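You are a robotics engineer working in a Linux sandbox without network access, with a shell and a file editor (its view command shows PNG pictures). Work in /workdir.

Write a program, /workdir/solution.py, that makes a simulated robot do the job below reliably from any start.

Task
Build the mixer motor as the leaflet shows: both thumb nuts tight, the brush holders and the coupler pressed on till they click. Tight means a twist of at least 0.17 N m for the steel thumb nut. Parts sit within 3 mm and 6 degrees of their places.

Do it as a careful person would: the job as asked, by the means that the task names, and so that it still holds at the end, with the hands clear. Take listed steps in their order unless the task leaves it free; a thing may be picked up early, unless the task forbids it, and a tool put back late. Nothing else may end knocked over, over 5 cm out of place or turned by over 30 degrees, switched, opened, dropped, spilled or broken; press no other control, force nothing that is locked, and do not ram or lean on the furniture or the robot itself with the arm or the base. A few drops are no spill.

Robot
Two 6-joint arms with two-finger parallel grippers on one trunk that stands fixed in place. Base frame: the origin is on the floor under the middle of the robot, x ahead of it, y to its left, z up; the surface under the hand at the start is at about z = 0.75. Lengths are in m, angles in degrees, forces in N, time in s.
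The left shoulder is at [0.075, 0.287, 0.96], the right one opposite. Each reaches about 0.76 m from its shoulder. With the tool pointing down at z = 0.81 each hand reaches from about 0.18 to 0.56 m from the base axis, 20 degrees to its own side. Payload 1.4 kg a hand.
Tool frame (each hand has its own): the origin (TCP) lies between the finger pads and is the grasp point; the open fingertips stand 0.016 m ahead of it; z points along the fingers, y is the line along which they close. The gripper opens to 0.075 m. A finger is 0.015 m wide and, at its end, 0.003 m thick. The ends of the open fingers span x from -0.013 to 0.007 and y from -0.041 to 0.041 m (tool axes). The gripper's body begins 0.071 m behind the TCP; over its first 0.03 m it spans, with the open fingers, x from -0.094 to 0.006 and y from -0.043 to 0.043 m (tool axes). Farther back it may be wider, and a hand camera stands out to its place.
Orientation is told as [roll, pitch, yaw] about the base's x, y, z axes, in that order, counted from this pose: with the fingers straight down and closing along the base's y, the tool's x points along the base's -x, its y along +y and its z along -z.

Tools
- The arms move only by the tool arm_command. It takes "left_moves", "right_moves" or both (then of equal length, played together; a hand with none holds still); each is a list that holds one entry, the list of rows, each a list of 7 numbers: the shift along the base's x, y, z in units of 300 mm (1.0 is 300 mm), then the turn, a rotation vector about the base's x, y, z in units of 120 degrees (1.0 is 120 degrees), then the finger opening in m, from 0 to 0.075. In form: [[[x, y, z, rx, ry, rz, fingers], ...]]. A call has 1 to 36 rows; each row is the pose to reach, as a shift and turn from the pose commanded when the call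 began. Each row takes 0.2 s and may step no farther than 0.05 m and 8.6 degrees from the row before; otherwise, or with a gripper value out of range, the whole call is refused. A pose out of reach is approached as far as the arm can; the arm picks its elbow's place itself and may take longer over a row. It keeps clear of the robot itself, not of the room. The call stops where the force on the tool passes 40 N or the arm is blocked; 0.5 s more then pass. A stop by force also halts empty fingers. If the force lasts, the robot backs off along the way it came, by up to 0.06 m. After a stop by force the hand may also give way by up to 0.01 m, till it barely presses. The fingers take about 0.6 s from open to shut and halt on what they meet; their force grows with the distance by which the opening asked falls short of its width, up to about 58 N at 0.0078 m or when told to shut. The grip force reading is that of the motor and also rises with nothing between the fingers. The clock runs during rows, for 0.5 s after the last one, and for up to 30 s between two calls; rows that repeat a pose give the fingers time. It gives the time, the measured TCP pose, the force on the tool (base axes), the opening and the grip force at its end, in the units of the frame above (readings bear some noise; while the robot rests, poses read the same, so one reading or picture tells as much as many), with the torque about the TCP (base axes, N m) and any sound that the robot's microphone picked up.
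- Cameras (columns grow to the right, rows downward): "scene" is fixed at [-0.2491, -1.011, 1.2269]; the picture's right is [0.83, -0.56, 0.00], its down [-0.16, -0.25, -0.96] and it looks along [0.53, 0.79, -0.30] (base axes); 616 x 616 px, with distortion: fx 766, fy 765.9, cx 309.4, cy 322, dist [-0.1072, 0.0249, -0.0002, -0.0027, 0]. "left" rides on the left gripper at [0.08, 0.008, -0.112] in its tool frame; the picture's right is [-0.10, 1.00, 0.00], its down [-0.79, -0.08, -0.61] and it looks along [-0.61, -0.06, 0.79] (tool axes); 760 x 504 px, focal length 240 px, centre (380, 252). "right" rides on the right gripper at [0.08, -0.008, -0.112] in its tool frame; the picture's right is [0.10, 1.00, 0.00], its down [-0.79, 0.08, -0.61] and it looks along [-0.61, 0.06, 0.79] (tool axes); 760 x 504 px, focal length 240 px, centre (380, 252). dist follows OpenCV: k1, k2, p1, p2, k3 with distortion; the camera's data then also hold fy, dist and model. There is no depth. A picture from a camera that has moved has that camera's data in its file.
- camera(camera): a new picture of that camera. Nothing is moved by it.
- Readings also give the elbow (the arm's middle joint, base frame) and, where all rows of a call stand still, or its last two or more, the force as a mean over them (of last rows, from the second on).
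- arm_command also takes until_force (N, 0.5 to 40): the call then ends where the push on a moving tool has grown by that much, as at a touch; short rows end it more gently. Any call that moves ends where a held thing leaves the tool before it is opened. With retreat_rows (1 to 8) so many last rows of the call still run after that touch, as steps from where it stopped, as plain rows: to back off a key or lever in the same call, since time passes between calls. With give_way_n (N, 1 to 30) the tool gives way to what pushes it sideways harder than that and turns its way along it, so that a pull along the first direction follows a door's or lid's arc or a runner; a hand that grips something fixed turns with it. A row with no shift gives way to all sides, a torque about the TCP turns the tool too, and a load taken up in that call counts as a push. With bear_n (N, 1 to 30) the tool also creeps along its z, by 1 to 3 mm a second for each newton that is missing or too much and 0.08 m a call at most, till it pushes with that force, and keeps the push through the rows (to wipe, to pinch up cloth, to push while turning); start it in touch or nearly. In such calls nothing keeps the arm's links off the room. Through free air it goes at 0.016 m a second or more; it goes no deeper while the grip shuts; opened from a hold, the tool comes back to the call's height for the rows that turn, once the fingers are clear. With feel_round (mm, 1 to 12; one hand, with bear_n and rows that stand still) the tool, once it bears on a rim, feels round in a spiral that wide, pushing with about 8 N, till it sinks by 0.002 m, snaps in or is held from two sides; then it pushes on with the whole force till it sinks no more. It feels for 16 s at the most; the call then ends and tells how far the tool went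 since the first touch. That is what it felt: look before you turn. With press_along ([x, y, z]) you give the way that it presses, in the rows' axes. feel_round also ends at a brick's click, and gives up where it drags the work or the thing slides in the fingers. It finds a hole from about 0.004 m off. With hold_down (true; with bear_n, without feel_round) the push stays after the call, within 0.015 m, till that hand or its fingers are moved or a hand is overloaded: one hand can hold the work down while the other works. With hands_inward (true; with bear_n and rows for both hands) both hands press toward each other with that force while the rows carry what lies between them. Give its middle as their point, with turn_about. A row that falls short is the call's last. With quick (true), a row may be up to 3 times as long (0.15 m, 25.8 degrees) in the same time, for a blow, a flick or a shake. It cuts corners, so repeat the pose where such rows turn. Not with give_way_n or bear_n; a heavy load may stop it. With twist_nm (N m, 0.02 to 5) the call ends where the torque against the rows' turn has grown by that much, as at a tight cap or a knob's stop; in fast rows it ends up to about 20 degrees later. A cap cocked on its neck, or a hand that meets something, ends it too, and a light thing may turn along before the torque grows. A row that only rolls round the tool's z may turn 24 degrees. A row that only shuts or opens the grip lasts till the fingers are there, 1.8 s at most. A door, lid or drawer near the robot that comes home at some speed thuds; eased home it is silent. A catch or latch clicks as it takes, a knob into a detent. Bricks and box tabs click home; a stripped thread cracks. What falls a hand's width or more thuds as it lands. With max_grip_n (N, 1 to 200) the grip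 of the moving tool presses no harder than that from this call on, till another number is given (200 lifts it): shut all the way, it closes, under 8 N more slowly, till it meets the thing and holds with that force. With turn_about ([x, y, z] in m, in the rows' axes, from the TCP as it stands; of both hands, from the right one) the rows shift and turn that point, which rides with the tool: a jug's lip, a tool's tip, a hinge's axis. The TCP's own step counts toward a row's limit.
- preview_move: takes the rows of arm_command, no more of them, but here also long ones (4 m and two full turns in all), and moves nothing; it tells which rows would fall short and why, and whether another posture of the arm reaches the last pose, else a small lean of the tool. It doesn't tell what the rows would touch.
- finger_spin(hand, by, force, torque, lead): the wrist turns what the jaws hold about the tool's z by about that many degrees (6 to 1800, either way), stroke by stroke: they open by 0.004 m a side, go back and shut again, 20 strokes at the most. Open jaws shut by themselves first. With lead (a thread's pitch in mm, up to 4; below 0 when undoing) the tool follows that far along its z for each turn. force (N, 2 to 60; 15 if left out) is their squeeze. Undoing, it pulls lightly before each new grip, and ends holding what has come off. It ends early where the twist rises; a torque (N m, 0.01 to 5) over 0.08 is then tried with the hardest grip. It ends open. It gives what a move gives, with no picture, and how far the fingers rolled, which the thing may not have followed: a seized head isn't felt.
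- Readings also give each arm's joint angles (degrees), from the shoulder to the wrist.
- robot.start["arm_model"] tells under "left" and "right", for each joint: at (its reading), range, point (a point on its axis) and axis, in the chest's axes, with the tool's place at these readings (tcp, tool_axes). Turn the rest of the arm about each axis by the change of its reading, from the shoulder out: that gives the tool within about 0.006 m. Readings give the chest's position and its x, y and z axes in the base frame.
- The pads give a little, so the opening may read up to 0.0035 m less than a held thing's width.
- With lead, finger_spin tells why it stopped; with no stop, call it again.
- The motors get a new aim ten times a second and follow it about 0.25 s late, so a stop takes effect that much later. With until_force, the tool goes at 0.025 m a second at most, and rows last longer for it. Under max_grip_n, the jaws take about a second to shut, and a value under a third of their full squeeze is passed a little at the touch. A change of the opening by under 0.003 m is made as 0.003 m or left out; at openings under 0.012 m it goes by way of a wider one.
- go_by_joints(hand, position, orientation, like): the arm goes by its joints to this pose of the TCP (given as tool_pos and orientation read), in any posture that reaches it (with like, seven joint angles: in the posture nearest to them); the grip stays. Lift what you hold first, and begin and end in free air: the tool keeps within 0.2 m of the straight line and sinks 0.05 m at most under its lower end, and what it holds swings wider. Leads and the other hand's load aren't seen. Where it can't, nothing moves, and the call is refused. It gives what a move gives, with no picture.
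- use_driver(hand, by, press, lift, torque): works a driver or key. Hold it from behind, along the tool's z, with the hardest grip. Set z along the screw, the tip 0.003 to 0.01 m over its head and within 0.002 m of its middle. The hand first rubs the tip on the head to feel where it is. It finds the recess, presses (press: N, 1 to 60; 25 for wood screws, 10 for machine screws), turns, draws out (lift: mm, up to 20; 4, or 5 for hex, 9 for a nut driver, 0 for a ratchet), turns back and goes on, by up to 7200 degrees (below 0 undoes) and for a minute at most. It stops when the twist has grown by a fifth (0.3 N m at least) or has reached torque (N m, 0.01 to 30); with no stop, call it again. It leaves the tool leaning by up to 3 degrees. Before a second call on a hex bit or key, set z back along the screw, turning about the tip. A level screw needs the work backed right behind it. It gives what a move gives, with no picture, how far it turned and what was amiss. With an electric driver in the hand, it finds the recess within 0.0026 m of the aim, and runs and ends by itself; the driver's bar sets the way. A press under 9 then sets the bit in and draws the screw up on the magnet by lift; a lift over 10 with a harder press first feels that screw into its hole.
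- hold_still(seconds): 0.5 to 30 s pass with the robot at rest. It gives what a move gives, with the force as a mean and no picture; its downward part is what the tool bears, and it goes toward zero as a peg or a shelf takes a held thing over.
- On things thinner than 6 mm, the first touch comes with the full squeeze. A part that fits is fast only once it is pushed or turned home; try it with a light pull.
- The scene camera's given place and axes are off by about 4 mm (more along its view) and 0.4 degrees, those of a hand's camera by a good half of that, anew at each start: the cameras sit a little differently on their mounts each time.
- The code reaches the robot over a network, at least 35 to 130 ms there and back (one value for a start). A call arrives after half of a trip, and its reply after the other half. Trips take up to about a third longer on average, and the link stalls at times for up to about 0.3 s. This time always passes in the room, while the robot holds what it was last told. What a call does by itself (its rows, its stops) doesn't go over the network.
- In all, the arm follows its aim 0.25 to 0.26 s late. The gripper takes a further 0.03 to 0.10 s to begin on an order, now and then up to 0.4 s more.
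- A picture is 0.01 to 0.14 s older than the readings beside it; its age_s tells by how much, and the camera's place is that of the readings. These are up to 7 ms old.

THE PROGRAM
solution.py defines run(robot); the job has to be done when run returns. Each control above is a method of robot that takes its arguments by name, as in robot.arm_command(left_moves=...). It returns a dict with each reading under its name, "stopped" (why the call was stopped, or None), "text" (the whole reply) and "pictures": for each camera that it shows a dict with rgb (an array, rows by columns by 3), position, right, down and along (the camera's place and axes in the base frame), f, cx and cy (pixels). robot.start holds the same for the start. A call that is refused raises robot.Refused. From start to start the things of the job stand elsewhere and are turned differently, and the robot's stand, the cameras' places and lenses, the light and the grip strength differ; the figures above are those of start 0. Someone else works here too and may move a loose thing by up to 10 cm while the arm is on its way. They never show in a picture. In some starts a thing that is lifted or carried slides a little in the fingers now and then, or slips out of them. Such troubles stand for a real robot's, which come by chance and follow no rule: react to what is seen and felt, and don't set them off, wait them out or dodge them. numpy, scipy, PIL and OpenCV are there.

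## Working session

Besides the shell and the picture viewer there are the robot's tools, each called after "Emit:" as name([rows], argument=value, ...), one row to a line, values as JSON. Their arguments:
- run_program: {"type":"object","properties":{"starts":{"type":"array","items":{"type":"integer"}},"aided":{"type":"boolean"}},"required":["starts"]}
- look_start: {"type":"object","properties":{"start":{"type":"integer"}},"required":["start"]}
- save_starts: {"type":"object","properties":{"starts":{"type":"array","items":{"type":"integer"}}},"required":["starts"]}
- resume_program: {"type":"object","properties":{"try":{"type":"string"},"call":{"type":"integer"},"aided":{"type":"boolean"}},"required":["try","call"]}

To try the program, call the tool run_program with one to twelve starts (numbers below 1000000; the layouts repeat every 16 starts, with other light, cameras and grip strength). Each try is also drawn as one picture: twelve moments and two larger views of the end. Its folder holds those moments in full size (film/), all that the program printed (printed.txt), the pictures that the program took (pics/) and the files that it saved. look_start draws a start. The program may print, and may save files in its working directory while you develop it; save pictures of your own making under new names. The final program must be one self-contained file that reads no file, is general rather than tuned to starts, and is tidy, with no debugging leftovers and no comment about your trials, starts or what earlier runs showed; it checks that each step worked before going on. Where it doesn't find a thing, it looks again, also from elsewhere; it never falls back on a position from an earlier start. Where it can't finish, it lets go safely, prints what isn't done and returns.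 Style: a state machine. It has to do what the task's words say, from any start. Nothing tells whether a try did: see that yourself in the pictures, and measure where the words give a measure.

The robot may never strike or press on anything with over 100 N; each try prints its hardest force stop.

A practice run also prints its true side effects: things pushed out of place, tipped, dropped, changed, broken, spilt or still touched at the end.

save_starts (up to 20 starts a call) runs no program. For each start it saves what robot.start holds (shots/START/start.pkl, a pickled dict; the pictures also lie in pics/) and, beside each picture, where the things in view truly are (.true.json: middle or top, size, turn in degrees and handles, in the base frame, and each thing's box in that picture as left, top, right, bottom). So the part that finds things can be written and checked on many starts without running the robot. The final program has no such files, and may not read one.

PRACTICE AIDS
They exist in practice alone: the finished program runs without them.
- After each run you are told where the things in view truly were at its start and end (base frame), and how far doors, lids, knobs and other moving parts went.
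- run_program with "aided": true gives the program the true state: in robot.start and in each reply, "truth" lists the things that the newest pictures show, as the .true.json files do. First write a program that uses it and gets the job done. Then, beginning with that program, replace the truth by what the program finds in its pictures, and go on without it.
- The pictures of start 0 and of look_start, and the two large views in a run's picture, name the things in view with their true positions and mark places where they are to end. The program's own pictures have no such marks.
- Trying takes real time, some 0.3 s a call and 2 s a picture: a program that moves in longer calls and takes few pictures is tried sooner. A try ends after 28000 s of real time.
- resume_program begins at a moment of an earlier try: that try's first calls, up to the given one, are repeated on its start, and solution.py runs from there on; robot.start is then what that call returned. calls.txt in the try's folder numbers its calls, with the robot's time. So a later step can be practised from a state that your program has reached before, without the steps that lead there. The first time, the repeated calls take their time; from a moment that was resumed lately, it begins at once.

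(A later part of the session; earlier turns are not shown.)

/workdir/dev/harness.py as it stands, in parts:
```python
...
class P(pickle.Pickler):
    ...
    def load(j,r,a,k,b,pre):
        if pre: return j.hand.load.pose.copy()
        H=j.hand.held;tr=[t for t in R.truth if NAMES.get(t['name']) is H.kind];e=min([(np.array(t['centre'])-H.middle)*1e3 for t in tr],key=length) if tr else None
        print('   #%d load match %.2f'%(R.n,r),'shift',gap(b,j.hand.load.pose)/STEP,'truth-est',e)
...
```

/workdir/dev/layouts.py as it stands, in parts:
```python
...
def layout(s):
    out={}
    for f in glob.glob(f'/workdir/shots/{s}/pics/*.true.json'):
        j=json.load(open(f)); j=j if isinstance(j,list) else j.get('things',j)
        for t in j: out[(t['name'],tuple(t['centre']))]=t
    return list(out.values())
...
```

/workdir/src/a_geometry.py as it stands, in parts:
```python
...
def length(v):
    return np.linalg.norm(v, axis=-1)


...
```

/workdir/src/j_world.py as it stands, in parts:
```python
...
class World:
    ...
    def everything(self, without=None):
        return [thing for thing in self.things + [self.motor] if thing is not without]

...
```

```bash
cd /workdir; grep -v "fingers [13]" runs/024_start13/out.txt | sed 's/bearing (-1.0 -0.1 z0 19.0).*armature/.. armature/' | cut -c1-330
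```

```text
resumed /workdir/runs/019_start13/ck/0317_FIT.pkl
== #317 FIT t=0 real=0 cpu=0 
   #320 arrive miss [-0.88 -0.   -0.71 -0.    0.26 -0.06]
   #321 load match 0.72 shift [-0.01 -0.07  0.01 -0.01 -0.24 -0.  ] truth-est [-0.75 -1.4  -0.23]
   #321 motor match 0.47 shift [0.26 2.15 0.34 0.12 0.16 0.36] part at [-41.91  -0.35 115.43]  nut (41.2 0.3 z0 115.0) t1 y-123
   #322 work (0.0015,) at [-40.2   -0.54 105.38] miss [-0.31  0.2  -5.38  0.17  0.57  0.1 ] F [-0.8 -0.5  2.1]
== #322 TIGHTEN t=487 real=13 cpu=1 
lift 7.613558374689838e-05 [ 0.92  0.99  0.31  0.08 -0.04  0.51]
lift 0.0005058164786201729 [ 0.68  0.22  0.86  0.17 -0.43  0.3 ]
lift 0.0009568822422920491 [ 1.3   0.79  0.9   0.   -0.16  0.3 ]
lift 0.000697413430837605 [ 1.08  0.93 -0.52  0.07 -0.45  0.4 ]
lift 0.00038918975611866124 [ 1.99  0.33 -0.62 -0.05 -0.38 -0.  ]
lift 0.000589355088906655 [ 0.8   0.7   0.4   0.   -0.16  0.3 ]
lift 2.8730536749492757e-06 [ 0.7   1.72 -1.17 -0.1  -0.19  0.5 ]
lift 0.0006082744927404053 [ 0.89  0.31  1.21 -0.29 -0.23  0.1 ]
lift 0.0005697834629335523 [ 0.28  1.02 -0.08 -0.29 -0.23  0.2 ]
lift 0.0006169519620039903 [ 0.96  1.22  0.09 -0.13 -0.5   0.19]
lift 0.0005672934236424603 [ 1.48  0.82 -0.1  -0.15 -0.4   0.3 ]
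lift 0.00021770110902001138 [ 0.86  1.14 -0.7  -0.23 -0.52  0.19]
lift 0.00012631821395351728 [ 2.08  1.52 -0.18 -0.25 -0.43  0.19]
lift -6.202727316019963e-05 [ 1.18  2.3  -0.38 -0.08 -0.29  0.3 ]
   #407 arm_command {'twist_nm': 0.2} stopped in row 3 (left hand): the torque grew by the amount asked; the commanded pose is now the measured one ['stopped in row 3 (left hand): the torque grew by the amount asked; the commanded pose is now the measured one']
twist 0.15
twist 0.11
twist 0.13
twist 0.19
twist 0.23
twist 0.3
twist 0.33
   TRUTH frame [0.419, 0.102] -95.0 t0: .. armature (-0.9 -1.1 z0 17.5) t0 y8; bridge (-1.0 -0.1 z0 91.5) t0 y179; holder (-0.6 -27.2 z0 20.5) t0 y-180; nut (40.1 0.5 z0 100.0) t0 y-158; holder (-0.4 28.1 z0 21.5) t0 y0
== #414 CHECK t=697 real=295 cpu=1 
   TRUTH frame [0.419, 0.102] -95.0 t0: .. armature (-0.9 -1.1 z0 17.5) t0 y8; bridge (-1.0 -0.1 z0 91.5) t0 y179; holder (-0.6 -27.2 z0 20.5) t0 y-180; nut (40.1 0.5 z0 100.0) t0 y-158; holder (-0.4 28.1 z0 21.5) t0 y0
== #417 PLAN t=699 real=298 cpu=1 
== #417 PICK t=699 real=298 cpu=2 thumb nut right pitch 28 turn 0 cost 3.0 -> (40, 0, 99)
   #421 arrive miss [-1.09 -0.16 -1.65 -0.13 -0.02  0.01]
   #423 arrive miss [ 0.36 -0.24 -0.04 -0.21  0.   -0.14]
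== #426 FIT t=713 real=307 cpu=2 
   #429 arrive miss [-0.97 -0.23 -0.02  0.32  0.16  0.15]
   #430 load match 0.68 shift [-0.08  0.11 -0.18  0.01 -0.22 -0.01] truth-est [-0.42 -2.1  -0.04]
   #430 motor match 0.38 shift [-1.41 -1.28  0.85 -0.13  0.16  0.19] part at [ 41.35  -2.02 114.45]  nut (40.1 0.5 z0 100.0) t0 y-158; nut (-40.3 1.5 z0 115.0) t1 y104
   #431 work (0.0015,) at [ 41.01  -0.79 104.73] miss [-0.68 -0.77 -4.67 -0.49  0.56  0.05] F [ 0.3 -0.7  0.1]
== #431 TIGHTEN t=724 real=319 cpu=2 
lift 0.000303325295625035 [-1.   -1.53 -5.51 -0.2   0.22  0.17]
lift -0.0014655896888489221 [ 0.31 -1.16 -3.54 -0.2   0.58  0.05]
lift -0.0022573077354470887 [-1.08 -1.35 -1.58 -0.27  0.33  0.12]
lift -0.0017693071493288907 [-0.28 -1.29  0.98 -0.09  0.27 -0.09]
lift -0.0017388359899422438 [-0.49 -1.7   0.06 -0.34  0.44  0.16]
lift -0.0020098794186918616 [-1.37 -0.63 -0.54 -0.09  0.63  0.1 ]
lift -0.0023920210416585423 [-0.87 -0.83 -0.76 -0.24  0.49  0.01]
lift -0.0024911801233588153 [-0.69 -1.91 -0.2  -0.41  0.55  0.21]
lift -0.002302744739124351 [-1.31 -1.81  0.38  0.02  0.61  0.19]
lift -0.0016543598472462222 [-0.88 -1.68  1.3  -0.41  0.55  0.21]
lift -0.0014920578309022374 [-0.87 -1.01  0.32 -0.26  0.41  0.06]
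lift -0.0016170803412145045 [-0.39 -1.91 -0.25 -0.36  0.36  0.22]
lift -0.0013471837699379312 [-0.76 -0.61  0.54 -0.22  0.5   0.21]
lift -0.0014140357357790394 [-1.17 -1.02 -0.13 -0.2   0.58  0.15]
lift -0.0016570728529734617 [-1.09 -1.52 -0.49 -0.27  0.69  0.2 ]
lift -0.0013558731699768282 [-0.49 -1.1   0.6   0.06  0.42  0.1 ]
lift -0.0020527515755028973 [-1.4  -2.04 -1.39 -0.3   0.6   0.16]
lift -0.001547494005010041 [-0.21 -2.08  1.01  0.05  0.34  0.15]
lift -0.0013963110975485186 [-1.19 -1.9   0.3  -0.41  0.55  0.21]
lift -0.0011681752995365662 [-0.79 -1.59  0.46 -0.12  0.55 -0.05]
lift -0.0007707988109925228 [-0.26 -0.2   0.79 -0.04  0.44  0.1 ]
lift -0.0007517506741206541 [-0.2  -1.5   0.04 -0.02  0.52 -0.05]
lift -0.0012037996863718085 [-1.09 -1.63 -0.9  -0.3   0.6   0.16]
lift -0.0014483145039071547 [-1.09 -1.81 -0.49 -0.4   0.63  0.06]
lift -0.0010901387765088304 [-0.82 -2.3   0.72  0.05  0.34  0.15]
lift -0.0016123280401294064 [-0.99 -1.94 -1.04 -0.35  0.36  0.32]
lift -0.0011631789843551503 [-0.38 -1.59  0.9  -0.4   0.56  0.31]
lift -0.0009809605599791597 [-1.06 -0.42  0.36 -0.09  0.27  0.11]
lift -0.0006808348254008327 [ 0.21 -1.09  0.6  -0.05  0.37  0.16]
lift -0.0006973094459346123 [-0.59 -1.31 -0.03 -0.09  0.56  0.35]
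lift -0.0010161722147953405 [-0.69 -1.72 -0.64 -0.22  0.5   0.11]
lift -0.0011406883028731822 [-0.68 -1.21 -0.25 -0.11  0.55  0.05]
lift -0.0006824320634001395 [-1.57 -1.01  0.92 -0.04  0.44  0.1 ]
lift -0.00040087995381866623 [-0.09 -1.39  0.56 -0.21  0.51  0.31]
lift -0.0007203731861306177 [-0.36 -0.33 -0.64 -0.08  0.28  0.11]
lift -0.0004331268884407817 [-0.19 -1.39  0.57 -0.2   0.58  0.15]
lift -0.00035732936096151066 [-1.09 -1.71  0.15 -0.24  0.42  0.26]
lift 3.121266527926839e-05 [-1.08 -1.3   0.78 -0.31  0.53  0.31]
lift -0.00014026478855606525 [-1.   -1.72 -0.34 -0.12  0.48  0.3 ]
lift 0.00040173866737696143 [-0.76 -0.99  1.08 -0.41  0.55  0.31]
lift 3.6406310517701074e-05 [-0.38 -1.42 -0.73 -0.32  0.52  0.11]
lift 3.516393589021033e-06 [-0.7  -1.42 -0.07 -0.02  0.45  0.3 ]
lift 0.0008413946836648319 [-0.64 -0.09  1.68 -0.18  0.3   0.21]
lift 0.000305873887076525 [-0.38 -1.23 -1.07 -0.25  0.41  0.06]
lift 0.00036094716639122407 [-0.58 -1.32  0.11 -0.16  0.31  0.31]
lift 0.0003637408155663831 [-0.49 -1.51  0.01 -0.17  0.3   0.11]
lift 0.00024852777775223947 [-0.7  -1.73 -0.23  0.    0.17  0.26]
lift 0.00038527365942430183 [-0.3  -1.8   0.27  0.01  0.25 -0.09]
lift 0.0005438509616712446 [-0.38 -1.1   0.32 -0.03  0.45  0.1 ]
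lift 8.892499109052279e-05 [-0.49 -1.14 -0.91 -0.07  0.29  0.31]
lift 0.00024047477514731533 [-0.56 -0.61  0.3  -0.27  0.33  0.22]
lift 0.000328836822800372 [-1.21 -1.81  0.18  0.02  0.62  0.19]
lift 0.0007950420938252385 [-0.68 -1.09  0.93 -0.13  0.47  0.11]
lift 0.0006188624081321821 [-0.9  -1.72 -0.35 -0.13  0.47  0.11]
lift 0.0006911281261042686 [-0.99 -1.81  0.14 -0.25  0.41  0.06]
lift 0.0011880215952402746 [-0.1  -1.78  0.99  0.03  0.33 -0.04]
lift 0.0014293037529290904 [-0.99 -1.62  0.48 -0.09  0.2   0.26]
lift 0.0009162353342608183 [ 0.3  -1.72 -1.03 -0.1   0.2   0.07]
   #664 arm_command {'twist_nm': 0.2} stopped in row 3 (right hand): the torque grew by the amount asked; the commanded pose is now the measured one ['stopped in row 3 (right hand): the torque grew by the amount asked; the commanded pose is now the measured one']
twist 0.27
twist 0.18
twist 0.15
twist 0.12
twist 0.22
twist 0.15
twist 0.19
twist 0.22
lift -0.0011650317538764547 [ 0.25  0.19 -4.16 -0.32  0.09  0.48]
lift -0.0022601525574475027 [ 0.54 -0.07 -2.19 -0.35  0.3   0.77]
lift -0.0026906807186535923 [ 1.81 -1.2  -0.86 -0.34  0.37  0.41]
lift -0.002782270780461848 [ 0.44 -0.72 -0.18 -0.48  0.24  0.62]
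lift -0.002673284458329272 [-0.16 -0.64  0.22 -0.26 -0.09  0.68]
lift -0.003406621450929192 [ 0.82 -1.13 -1.47 -0.35  0.37  0.32]
lift -0.0026096421666877527 [ 2.23 -0.27  1.59 -0.25  0.27  0.66]
lift -0.0030104913558194994 [ 0.44 -0.64 -0.8  -0.61  0.1   0.73]
lift -0.002819171664201158 [ 1.01 -1.01  0.38 -0.18  0.16  0.72]
lift -0.0029123743071538637 [ 0.82 -0.82 -0.19 -0.25  0.27  0.76]
lift -0.003089805312353266 [ 0.25 -0.34 -0.35 -0.44 -0.04  0.78]
lift -0.0032073712450452867 [ 0.83 -0.61 -0.24 -0.52  0.43  0.62]
lift -0.0029693922947936595 [ 0.95 -0.3   0.48 -0.51  0.14  0.38]
lift -0.002653908400102111 [-0.16 -0.33  0.63 -0.23 -0.01  0.73]
lift -0.0029425202060033954 [ 0.84 -0.32 -0.58 -0.34  0.37  0.51]
lift -0.0031822210808640887 [ 1.03 -1.12 -0.48 -0.59  0.18  0.58]
lift -0.0028343556845340616 [ 2.9  -1.56  0.7  -0.28  0.18  0.42]
lift -0.0023462321307311067 [ 0.56 -0.1   0.98 -0.51  0.15  0.48]
lift -0.0020646663791926805 [ 1.91 -0.78  0.56 -0.08  0.21  0.36]
lift -0.002699868104528113 [ 0.83 -0.75 -1.27 -0.36 -0.07  0.58]
lift -0.002574338201823189 [ 0.43 -0.72  0.25 -0.21  0.07  0.57]
lift -0.002514839410227964 [ 0.73 -1.01  0.12 -0.48  0.23  0.52]
lift -0.0026623738271965396 [ 0.25 -0.43 -0.3  -0.48  0.23  0.52]
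lift -0.001954431435835357 [ 1.14 -0.6   1.42 -0.25 -0.09  0.68]
lift -0.0019018664517636667 [ 1.25 -0.11  0.11 -0.25 -0.02  0.33]
lift -0.001992548881711808 [ 0.71 -1.41 -0.18 -0.37  0.21  0.62]
lift -0.002068729373643951 [ 0.83 -0.82 -0.15 -0.33  0.01  0.53]
lift -0.0018598863903026112 [ 0.45 -0.31  0.42 -0.46  0.31  0.47]
lift -0.0017952630447324418 [ 2.01 -0.9   0.13 -0.12  0.04  0.37]
lift -0.002033348635143716 [ 0.53 -0.43 -0.48 -0.13  0.04  0.47]
lift -0.0019605404936506414 [ 0.95  0.08  0.15 -0.31  0.1   0.57]
lift -0.0017496538958886691 [ 0.83 -0.62  0.42 -0.13 -0.03  0.72]
lift -0.0019145134805204737 [ 1.49 -2.49 -0.33 -0.56  0.26  0.52]
lift -0.002102843053938052 [ 0.44 -0.32 -0.38 -0.34  0.37  0.51]
lift -0.0008634110895669005 [ 0.64 -0.76  2.48 -0.3   0.18  0.42]
lift -0.0018802659462327058 [ 0.21 -1.05 -2.03 -0.31  0.46  0.66]
lift -0.0018873867218667344 [ 0.81 -1.31 -0.01 -0.18  0.16  0.62]
lift -0.0016312499771706894 [ 0.66 -0.02  0.51 -0.36 -0.07  0.58]
lift -0.0013300227205310204 [ 1.04 -0.41  0.6  -0.15 -0.04  0.43]
lift -0.0015222235208055095 [ 0.23 -0.54 -0.38 -0.14 -0.04  0.62]
lift -0.0012585062769209336 [ 0.44 -0.62  0.53 -0.36 -0.07  0.58]
lift -0.0012001074327829923 [ 0.83 -0.71  0.12 -0.36  0.29  0.57]
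lift -0.0010503971940369443 [ 1.75  0.1   0.3  -0.25 -0.02  0.33]
lift -0.0012659469297966568 [ 0.94 -0.22 -0.43 -0.29  0.18  0.52]
lift -0.0016794847398751804 [ 0.43 -0.34 -0.83 -0.18  0.23  0.46]
lift -0.0011692753723824938 [-0.14  0.07  1.02 -0.35 -0.06  0.78]
lift -0.0011593267917818333 [ 0.44 -0.81  0.02 -0.59  0.25  0.33]
lift -0.0012921381242380174 [ 0.73 -0.73 -0.27 -0.35 -0.06  0.68]
lift -0.0006238683150933226 [ 1.15  0.    1.34 -0.33  0.02  0.73]
lift -0.0013485700883678724 [ 0.31 -1.24 -1.45 -0.33  0.38  0.61]
   #872 arm_command {'twist_nm': 0.2} stopped in row 3 (right hand): the torque grew by the amount asked; the commanded pose is now the measured one ['stopped in row 3 (right hand): the torque grew by the amount asked; the commanded pose is now the measured one']
twist 0.17
twist 0.25
twist 0.26
twist 0.23
twist 0.21
twist 0.09
twist 0.24
twist 0.27
lift -0.0022814883707614857 [ 0.01 -1.52 -1.87 -0.14  0.53 -0.45]
   #884 arm_command {'twist_nm': 0.2} stopped in row 2 (right hand): the torque grew by the amount asked; the commanded pose is now the measured one ['stopped in row 2 (right hand): the torque grew by the amount asked; the commanded pose is now the measured one']
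twist 0.09
twist 0.15
twist 0.22
twist 0.27
twist 0.39
   TRUTH frame [0.42, 0.102] -96.0 t0: bearing (-0.9 -1.1 z0 19.0) t0 y-178; pillar (-39.3 0.9 z0 14.0) t0 y-175; pillar (-40.3 0.8 z0 72.0) t0 y-44; pillar (40.3 -0.8 z0 72.0) t0 y-98; stator (-1.0 -0.1 z0 45.5) t0 y0; armature (-0.9 -1.1 z0 17.5) t0 y8; bridge (-0.0 0.0 z0 91.5) t0 y179; holder (-0.1 -28.2 z0 20.5) t0 y-180; n
== #889 CHECK t=1285 real=1258 cpu=4 
   TRUTH frame [0.42, 0.102] -96.0 t0: bearing (-0.9 -1.1 z0 19.0) t0 y-178; pillar (-39.3 0.9 z0 14.0) t0 y-175; pillar (-40.3 0.8 z0 72.0) t0 y-44; pillar (40.3 -0.8 z0 72.0) t0 y-98; stator (-1.0 -0.1 z0 45.5) t0 y0; armature (-0.9 -1.1 z0 17.5) t0 y8; bridge (-0.0 0.0 z0 91.5) t0 y179; holder (-0.1 -28.2 z0 20.5) t0 y-180; n
== #892 PLAN t=1287 real=1261 cpu=4 
== #892 PICK t=1287 real=1262 cpu=6 bearing left pitch 0 turn 0 cost 1.4 -> (0, 0, 99)
   #897 arrive miss [ 1.2   1.   -0.33 -0.03 -0.09  0.16]
   #899 arrive miss [ 0.32  0.34 -0.41  0.03 -0.   -0.04]
== #902 FIT t=1305 real=1272 cpu=6 
   #904 arrive miss [ 0.27  1.12 -1.29  0.24  0.25 -0.08]
   #905 load match 0.81 shift [ 0.03  0.02 -0.04  0.01 -0.22 -0.  ] truth-est [-0.29 -1.06 -0.  ]
   #905 motor match 0.52 shift [ 2.15  0.04 -1.56 -0.03 -0.13 -0.77] part at [ -1.52   1.82 151.9 ]  bearing (-0.9 -1.1 z0 19.0) t0 y-178; bearing (1.2 -1.9 z0 151.0) t0 y-7
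   #906 work (0.0015,) at [  1.23   0.77 132.95] miss [ 0.48 -1.26  1.06 -0.13 -0.42 -0.06] F [ 0.1 -0.3 -0.4]
   #907 work () at [ -0.31   0.41 112.65] miss [ 0.39  0.22 -2.65  0.11 -0.16  0.05] F [-0.3 -0.9 -0.7]
   #908 load match 0.71 shift [ 0.06  0.01 -0.01  0.    0.22 -0.  ] truth-est [-0.03 -0.02  0.24]
   #908 motor match 0.46 shift [-0.62 -0.93  0.87 -0.02  0.26 -0.16] part at [  0.66   0.4  111.79]  bearing (-0.9 -1.1 z0 19.0) t0 y-178; bearing (-1.0 -0.1 z0 112.0) t0 y-8
   #909 work (0.0015,) at [  0.19   0.37 100.2 ] miss [ 0.4  -0.19 -3.2  -0.13  0.14 -0.01] F [ 2.6 -0.9  0.5]
   #910 load match 0.69 shift [ 0.02 -0.01 -0.07 -0.   -0.05  0.  ] truth-est [ 0.01  0.46 -0.24]
   #910 motor match 0.44 shift [ 0.02 -0.3  -0.01  0.   -0.15 -0.23] part at [  0.54   0.18 100.28]  bearing (-0.9 -1.1 z0 19.0) t0 y-178; bearing (-1.0 -0.1 z0 100.0) t0 y-8
== #910 CHECK t=1322 real=1296 cpu=7 
   TRUTH frame [0.42, 0.102] -96.0 t0: bearing (-0.9 -1.1 z0 19.0) t0 y-178; bearing (-1.0 -0.1 z0 100.0) t0 y-8; pillar (-39.3 0.9 z0 14.0) t0 y-175; pillar (-40.3 0.8 z0 72.0) t0 y-44; pillar (40.3 -0.8 z0 72.0) t0 y-98; stator (-1.0 -0.1 z0 45.5) t0 y0; armature (-0.9 -1.1 z0 17.5) t0 y8; bridge (-0.0 0.0 z0 91.5) t0 y179; ho
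== #913 PLAN t=1325 real=1303 cpu=7 
== #913 PICK t=1325 real=1303 cpu=7 fan left pitch 4 turn 0 cost 0.1 -> (0, 0, 109)
   #916 arrive miss [ 1.17 -0.37  0.3  -0.   -0.3   0.06]
   #918 arrive miss [-0.17  0.05 -0.6   0.05  0.14 -0.16]
   #919 fingers 45.0 -> 52.8 41.2
== #921 FIT t=1334 real=1310 cpu=7 
   #924 arrive miss [-0.52  0.53 -0.58  0.25 -0.04 -0.09]
   #925 load match 0.49 shift [ 0.14 -0.03 -0.46  0.01 -0.56 -0.01] truth-est [-0.37 -0.79 -0.99]
   #925 motor match 0.57 shift [ 0.05  1.01 -0.01  0.02 -0.06  0.33] part at [ -1.37  -0.67 150.03]  fan (1.0 0.1 z0 149.0) t0 y-61
   #926 work (0.0015,) at [  0.81   0.84 132.44] miss [ 0.73 -0.85  1.57 -0.12 -0.04  0.02] F [ 0.  -0.3 -0.3]
   #927 work () at [  0.32   0.08 110.94] miss [ 0.15 -0.36 -3.94  0.07  0.25  0.02] F [-0.1 -0.6  2.5]
   #928 load match 0.53 shift [ 0.1  -0.   -0.22 -0.01 -0.01 -0.03] truth-est [ 0.14 -1.45 -1.1 ]
   #928 motor match 0.49 shift [-0.03  0.06  0.43  0.12  0.11  0.03] part at [  0.58   0.34 110.72]  fan (-0.0 0.0 z0 110.0) t0 y-61
== #928 CHECK t=1346 real=1324 cpu=7 
   #929 fingers 64.0 -> 63.7 0.1
   TRUTH frame [0.42, 0.102] -96.0 t0: bearing (-0.9 -1.1 z0 19.0) t0 y-178; bearing (-0.9 -1.1 z0 100.0) t0 y-8; pillar (-39.3 0.9 z0 14.0) t0 y-175; pillar (-40.3 0.8 z0 72.0) t0 y-44; pillar (40.3 -0.8 z0 72.0) t0 y-98; stator (-1.0 -0.1 z0 45.5) t0 y0; armature (-0.9 -1.1 z0 17.5) t0 y8; bridge (-0.0 0.0 z0 91.5) t0 y179; fa
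== #931 PLAN t=1349 real=1327 cpu=7 
== #931 PICK t=1349 real=1328 cpu=8 coupler left pitch 0 turn 0 cost 0.8 -> (0, 0, 127)
   #934 arrive miss [ 0.46  0.1  -0.03 -0.18  0.15 -0.25]
   #936 arrive miss [-0.15  0.53  0.26 -0.12  0.29  0.15]
   #937 fingers 21.0 -> 28.7 49.4
== #939 FIT t=1359 real=1335 cpu=8 
   #942 arrive miss [-0.58 -0.17 -0.71  0.    0.11  0.11]
   #943 load match 0.28 shift [ 0.07  0.04 -0.04  0.01 -0.41 -0.  ] truth-est [-0.79 -1.12 -0.13]
   #943 motor match 0.46 shift [ 0.45  0.92 -0.53 -0.01 -0.19  0.22] part at [ -0.62  -0.78 150.28]  coupler (-0.0 0.0 z0 150.0) t0 y-105
   #944 work (0.0015,) at [ -0.13  -0.15 132.61] miss [-0.24  0.08  1.39  0.19 -0.3  -0.08] F [-0.4  0.5  0.1]
== #944 PRESS t=1369 real=1345 cpu=8 
   #945 work (0.002, 0.002, 2) at [ -0.32  -0.42 129.47] miss [-0.28  0.29 -8.47  0.2   0.19 -0.06] F [-0.4  0.4  4.4]
   #946 work () at [  0.14  -0.93 129.16] miss [ -0.74  -0.12 -14.16   0.21   0.39  -0.05] F [ 1.2 -1.6  8.2]
   #947 work () at [  0.6   -1.94 128.49] miss [ -1.47  -0.48 -21.48   0.23   1.28  -0.02] F [-1.9 -0.5  9.1]
   #948 work () at [  0.53  -2.12 127.65] miss [ -1.41  -0.43 -28.63   0.35   1.88   0.11] F [-1.6  1.  12.8]
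   #949 arm_command {} None ['heard: snap']
   #949 work () at [  0.3   -1.59 126.94] miss [ -0.76  -0.27 -35.91   0.35   2.07   0.21] F [-1.4 -1.5 16.7]
   #950 work () at [  0.5    0.72 128.98] miss [ 0.7  -0.61 -1.04  0.1   0.1   0.04] F [-4.1  2.  -0.7]
   #951 load match 0.28 shift [ 0.07 -0.06 -0.1   0.   -0.58 -0.  ] truth-est [-0.42 -2.49  0.07]
   #951 motor match 0.42 shift [-0.13  0.26 -0.01  0.03  0.04 -0.07] part at [  0.37   0.73 129.1 ]  coupler (0.1 -1.0 z0 129.0) t1 y-105
== #951 CHECK t=1378 real=1368 cpu=9 
   #952 fingers 40.0 -> 39.5 0.1
   TRUTH frame [0.42, 0.102] -96.0 t0: .. armature (-0.0 0.0 z0 17.5) t0 y8; bridge (-0.0 0.0 z0 91.5) t0 y179; fan (0.1 -1.0 z0 110.0) t0 y-57; holder (-0.1 -28.2 z0 20.5) t0 y-180; nut (40.2 0.2 z0 100.0) t0 y-157; holder (0.1 28.2 z0 21.5) t0 y0; nut (-40.2 -0.2 z0 100.0) t0 y72; coupler (-0.0 0.0 z0 129.0) t0 y-105
== #954 PLAN t=1380 real=1370 cpu=9 
== #954 FINISH t=1380 real=1370 cpu=9 
```

View /workdir/runs/024_start13/film.png

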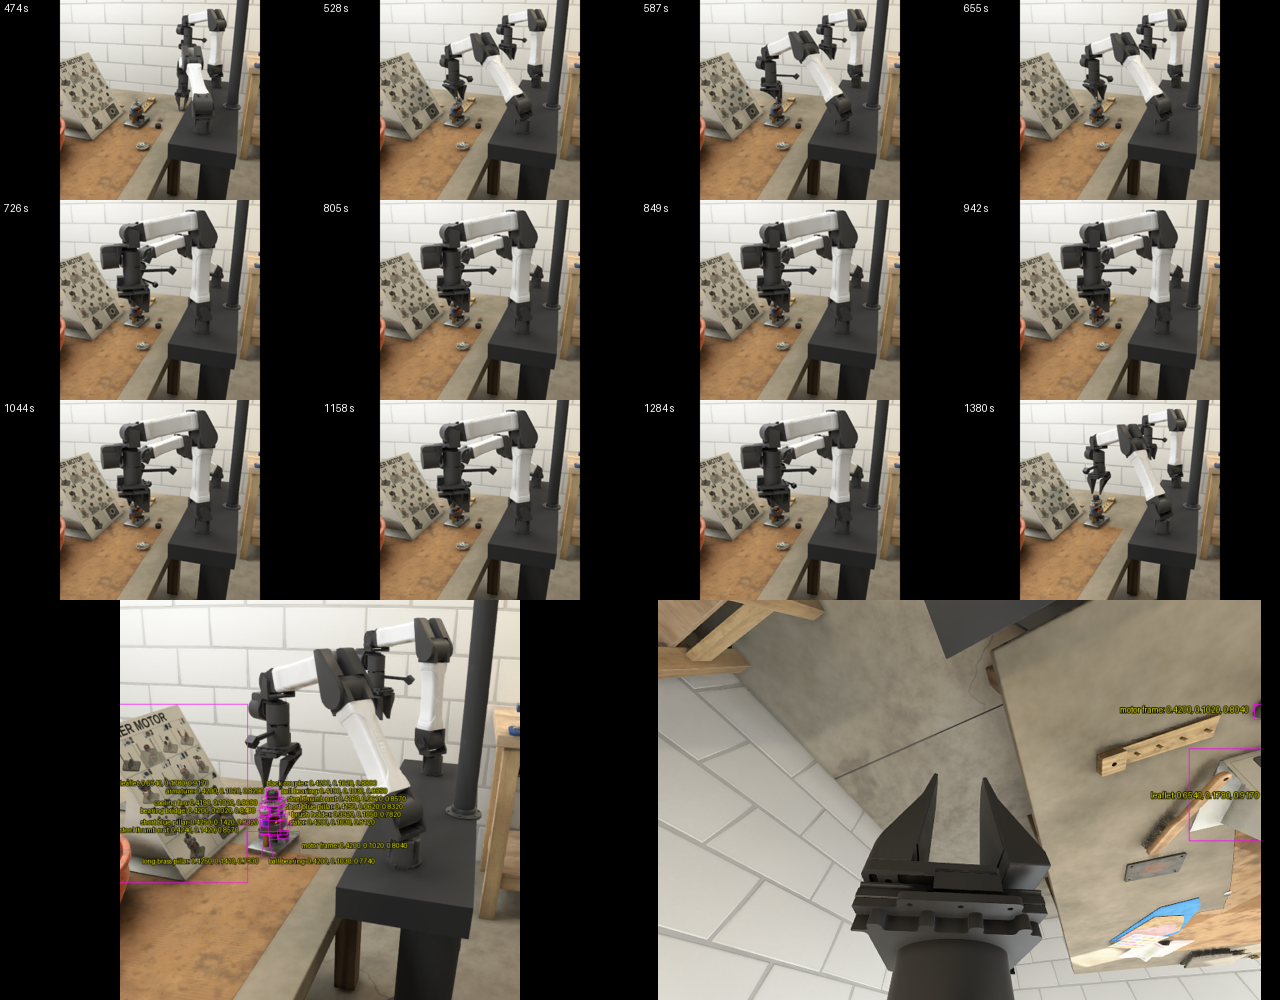

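```bash
cd /workdir/dev
cat layouts.py; cat t6.py; cat dims.py; ls ../shots
```

```text
import json,glob,sys
sys.path.insert(0,'/workdir/dev')
from lib import *
def layout(s):
    out={}
    for f in glob.glob(f'/workdir/shots/{s}/pics/*.true.json'):
        j=json.load(open(f)); j=j if isinstance(j,list) else j.get('things',j)
        for t in j: out[(t['name'],tuple(t['centre']))]=t
    return list(out.values())
if __name__=='__main__':
    ims=[]
    col={'motor frame':(90,90,90),'ball bearing':(0,0,255),'brush holder':(0,0,0),'long brass pillar':(0,160,200),'short blue pillar':(255,0,0),'armature':(0,100,255),'steel thumb nut':(150,150,150),'cooling fan':(100,200,100),'black coupler':(128,0,128)}
    for s in range(16):
        im=np.full((330,480,3),255,np.uint8);k=450
        P=lambda x,y:(int(240-y*k),int(330-(x-.02)*k))
        for sg in(1,-1):
            for r in(.3,.4,.5): cv2.circle(im,P(.06,sg*.3),int(r*k),(200,230,200) if sg>0 else (230,200,200),1)
        L=layout(s)
        for t in L:
            c=t['centre'];R=Rz(t['yaw']);sz=t['size']
            pts=np.array([P(*(np.array(c)+R@[a*sz[0]/2,b*sz[1]/2,0])[:2]) for a,b in((1,1),(1,-1),(-1,-1),(-1,1))])
            cv2.fillPoly(im,[pts],col.get(t['name'],(200,150,100)))
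            cv2.putText(im,t['name'].split()[-1][:4],(P(*c[:2])[0]+6,P(*c[:2])[1]-6),0,.33,(0,0,0),1)
        cv2.putText(im,f'{s} n={len(L)}',(5,20),0,.6,(0,0,0),1);ims.append(im)
    cv2.imwrite('/workdir/dev/layouts.png',mosaic(ims,4))
from off import *
class Rb: start={f'{h}_{k}':v for h in SIDES for k,v in dict(orientation=[0,0,0],tool_pos=[.3,SIDES[h]*.3,1],width=.07,wrist_force=[0,0,0]).items()}
for s in map(int,sys.argv[1:]):
    L,V,cal,spots,TT=survey(s);j=Job(Rb);j.world=W=World(TT,spots)
    while True:
        t0=time.time();st=j.plan()
        if st is not State.PICK: print(st,j.stages and j.stages[0][0].kind.name);break
        m=j.move;t=m.source.thing;print(t.kind.name,t.middle,m.hand,m.grasp.pitch,m.grasp.pinch.turn,round(m.cost,1),joints_for(m.hand,m.source.tool_for(m.choice)).round(0),joints_for(m.hand,m.target.tool_for(m.choice)).round(0),j.step.seat if j.step else (m.target.thing.middle,m.target.thing.rest),round(time.time()-t0,1))
        W.things.remove(t)
        if j.step: W.fitted.append(Thing(t.kind,j.step.pose()));W.rebuild();j.stages[0].remove(j.step)
        else: u=m.target.thing;W.things.append(Thing(u.kind,u.settled,u.rest))
# dimension fitting on ground-truth cameras, things pinned to the bench
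from off import *
def gt_sets():
    out=[]
    for s in STARTS:
        L,V,cal,spots,TT=survey(s);G=pickle.load(open(f'../runs/008_start{s}/gt.pkl','rb'));V=[mkview(l,cal) for l in L if l['cam']!='scene']
        for v,c in zip(V,G['cams']): v.camera=c
        out.append(([v for v,c in zip(V,G['cnt']) if c>40],TT))
    return out
def instances(sets,kind):
    I=[]
    for W,TT in sets:
        for t in TT:
            if t.kind is kind:
                u=Thing(kind,t.pose.copy(),t.rest);u.pose=u.settled;oth=[o for o in TT if o is not t];I.append((u,[s.view for s in sightings(u,W,oth,8)],oth,np.array([20,20,.15,.1,.1,5.])))
    return I
def fit_dims(build,par,I,free=None,psig=1.5):
    free=free or list(par);p0=dict(par);nf=len(free);start=[i[0].pose.copy() for i in I]
    for reach in(3,2.5,2,1.5,1.5,1.5):
        sh=build(par);K=Kind('x',sh,10);dsh=[build({**par,k:par[k]+1e-3}) for k in free];H=np.eye(nf)/psig**2;g=np.array([(p0[k]-par[k])/psig**2 for k in free]);st=[];ms=[]
        for (u,W,oth,spread),T0 in zip(I,start):
            u.kind=K;N=nf+6+3*len(W);Hi=np.zeros((N,N));gi=np.zeros(N);Hi[nf:,nf:]=np.diag(np.r_[spread**-2.,[1/.35**2]*3*len(W)]);gi[nf:nf+6]=gap(u.pose,T0)/STEP/spread**2
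            for j,v in enumerate(W):
                s=Sighting(v,u,oth)
                if s.size<3: continue
                eye=carry(inverse(u.pose),v.eye);keep=Shape.outline.__globals__['hidden'];Shape.outline.__globals__['hidden']=lambda e,p,so:np.zeros(len(p),bool)
                P=sh.outline(eye)[0];idx=cKDTree(P).query(s.points)[1];D=[d.outline(eye)[0] for d in dsh];Shape.outline.__globals__['hidden']=keep
                miss,clear=s.misses(u.pose,reach);X=carry(u.pose,s.points);G=(s.across[:,None]@v.slopes(X))[:,0];J=np.zeros((len(X),N))
                for i,Q in enumerate(D):
                    if len(Q)==len(P): J[:,i]=(((Q[idx]-P[idx])@u.pose[:3,:3].T)*G).sum(1)*1e3
                J[:,nf:nf+6]=np.c_[G,np.cross(X-u.pose[:3,3],G)]*STEP;J[:,nf+6+3*j:nf+9+3*j]=G*MM;w=s.weights*clear/(1+(miss/(.3*reach))**2)
                Hi+=J.T@(J*w[:,None]);gi+=J.T@(w*miss);ms.append(s.match(u.pose)/s.size)
            S=np.linalg.solve(Hi[nf:,nf:],np.c_[Hi[nf:,:nf],gi[nf:]]);H+=Hi[:nf,:nf]-Hi[:nf,nf:]@S[:,:-1];g=g+gi[:nf]-Hi[:nf,nf:]@S[:,-1];st.append(S)
        d=np.linalg.solve(H,g)
        for k,x in zip(free,d): par[k]+=x
        for i,S in zip(I,st): i[0].pose=nudged(i[0].pose,(S[:6,-1]-S[:6,:-1]@d)*STEP)
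    print(' '.join(f'{k}={par[k]:.2f}({s:.2f})' for k,s in zip(free,np.sqrt(np.diag(np.linalg.inv(H))))),'| match %.2f'%np.mean(ms))
0
1
10
11
12
13
14
15
2
3
4
5
6
7
8
9
```

View /workdir/dev/layouts.png

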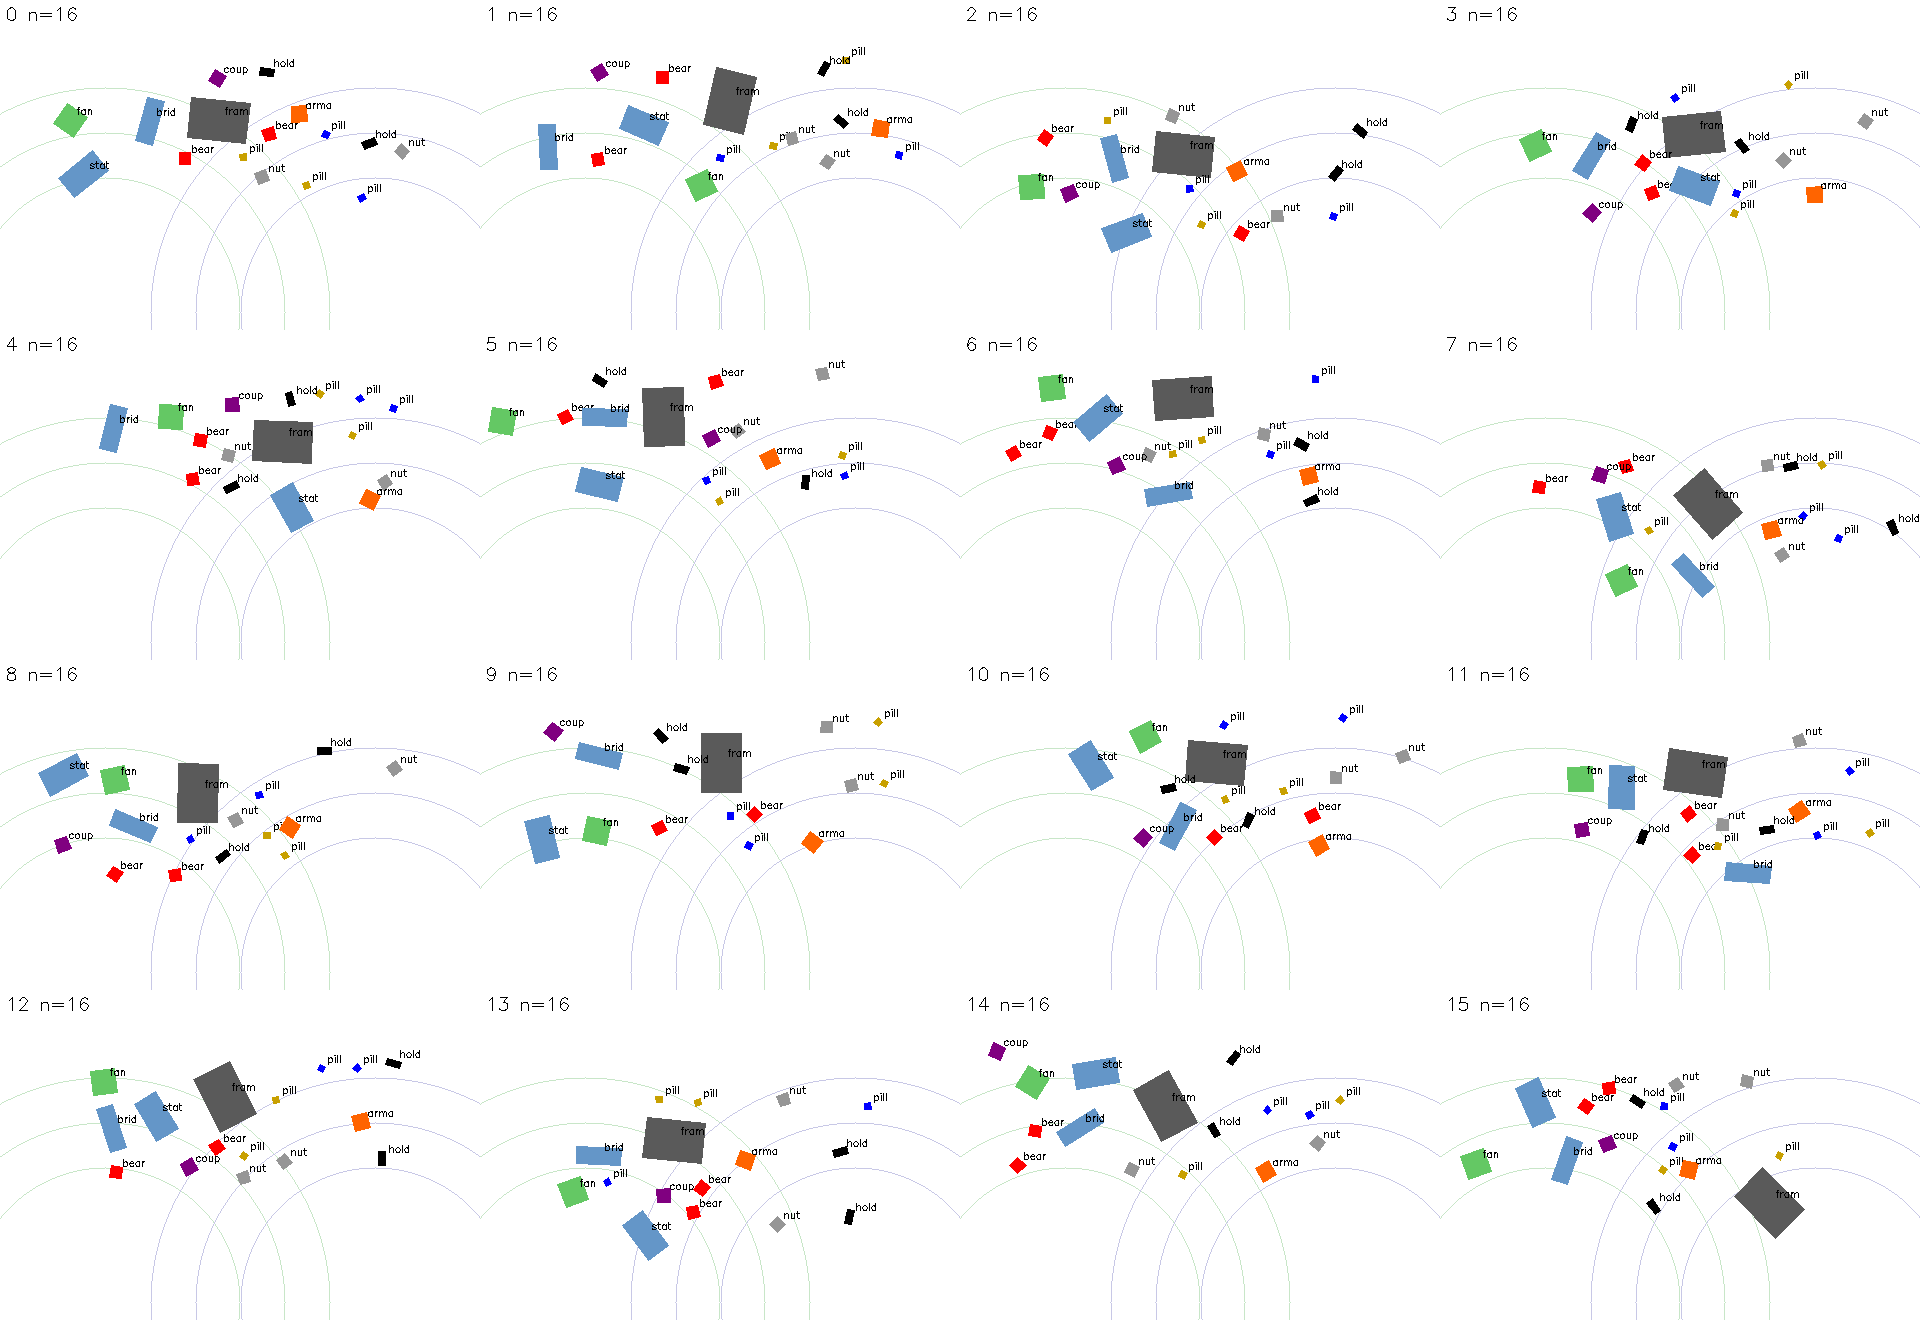

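```bash
cd /workdir/dev; cat > t12.py <<'E'
from layouts import *
for s in range(16):
    L=layout(s);f=[t for t in L if t['name']=='motor frame'][0];lf=[t for t in L if t['name']=='leaflet'];a=[t for t in L if t['name']=='armature'];b=[t for t in L if t['name']=='peg board']
    print(s,f['centre'][:2],f['yaw'],'leaflet',lf and (lf[0]['centre'],lf[0]['size'],lf[0]['yaw']),'arm',a and a[0]['centre'],'board',b and (b[0]['centre'][:2],b[0]['yaw']),len(L))
E
python3 t12.py
```

```text
0 [0.485, 0.047] -96.0 leaflet [] arm [0.5, -0.132, 0.811] board [] 16
1 [0.529, -0.022] 167.0 leaflet [] arm [0.467, -0.357, 0.811] board [] 16
2 [0.41, 0.037] -96.0 leaflet [] arm [0.374, -0.083, 0.811] board [] 16
3 [0.455, -0.031] -84.0 leaflet [] arm [0.321, -0.299, 0.811] board [] 16
4 [0.505, -0.095] 88.0 leaflet [] arm [0.375, -0.289, 0.811] board [] 16
5 [0.56, 0.125] -179.0 leaflet [] arm [0.466, -0.112, 0.811] board [] 16
6 [0.601, 0.037] 94.0 leaflet [] arm [0.429, -0.242, 0.811] board [] 16
7 [0.367, -0.063] 41.0 leaflet [] arm [0.309, -0.203, 0.811] board [] 16
8 [0.457, 0.093] -1.0 leaflet [] arm [0.381, -0.111, 0.811] board [] 16
9 [0.525, -0.003] 180.0 leaflet [] arm [0.348, -0.205, 0.811] board [] 16
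10 [0.524, -0.036] -95.0 leaflet [] arm [0.341, -0.265, 0.811] board [] 16
11 [0.502, -0.035] 82.0 leaflet [] arm [0.417, -0.265, 0.811] board [] 16
12 [0.516, 0.033] -153.0 leaflet [] arm [0.46, -0.269, 0.811] board [] 16
13 [0.419, 0.102] -96.0 leaflet [] arm [0.375, -0.057, 0.811] board [] 16
14 [0.495, 0.077] 29.0 leaflet [] arm [0.35, -0.147, 0.811] board [] 16
15 [0.28, -0.198] -135.0 leaflet [] arm [0.354, -0.02, 0.811] board [] 16
```

```bash
cd /workdir/dev; cat > cfg.py <<'E'
def hook(job,R):
    if job.state.name=='PLAN':
        import resource
        T={}
        for f in sorted(glob.glob('v/*.pkl')):
            for t in pickle.load(open(f,'rb'))['truth']:
                if t['name'] in NAMES: T[(t['name'],tuple(t['centre']))]=t
        E=[]
        for t in T.values():
            k=NAMES[t['name']];d=min([length((u.middle-t['centre'])[:2])*1e3 for u in job.world.everything() if u.kind is k]+[999]);E.append(d)
            if d>2: print('MISS',t['name'],t['centre'],d)
        print('found',len(job.world.everything()),'of',len(T),'median %.1f max %.1f'%(np.median(E),max(E)),'MB',resource.getrusage(0).ru_maxrss//1024)
        return True
E
du -sh /workdir/runs; df -h /workdir | tail -1
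```

```text
1.6G	/workdir/runs
/dev/vda        252G  4.0G   78G   5% /
```

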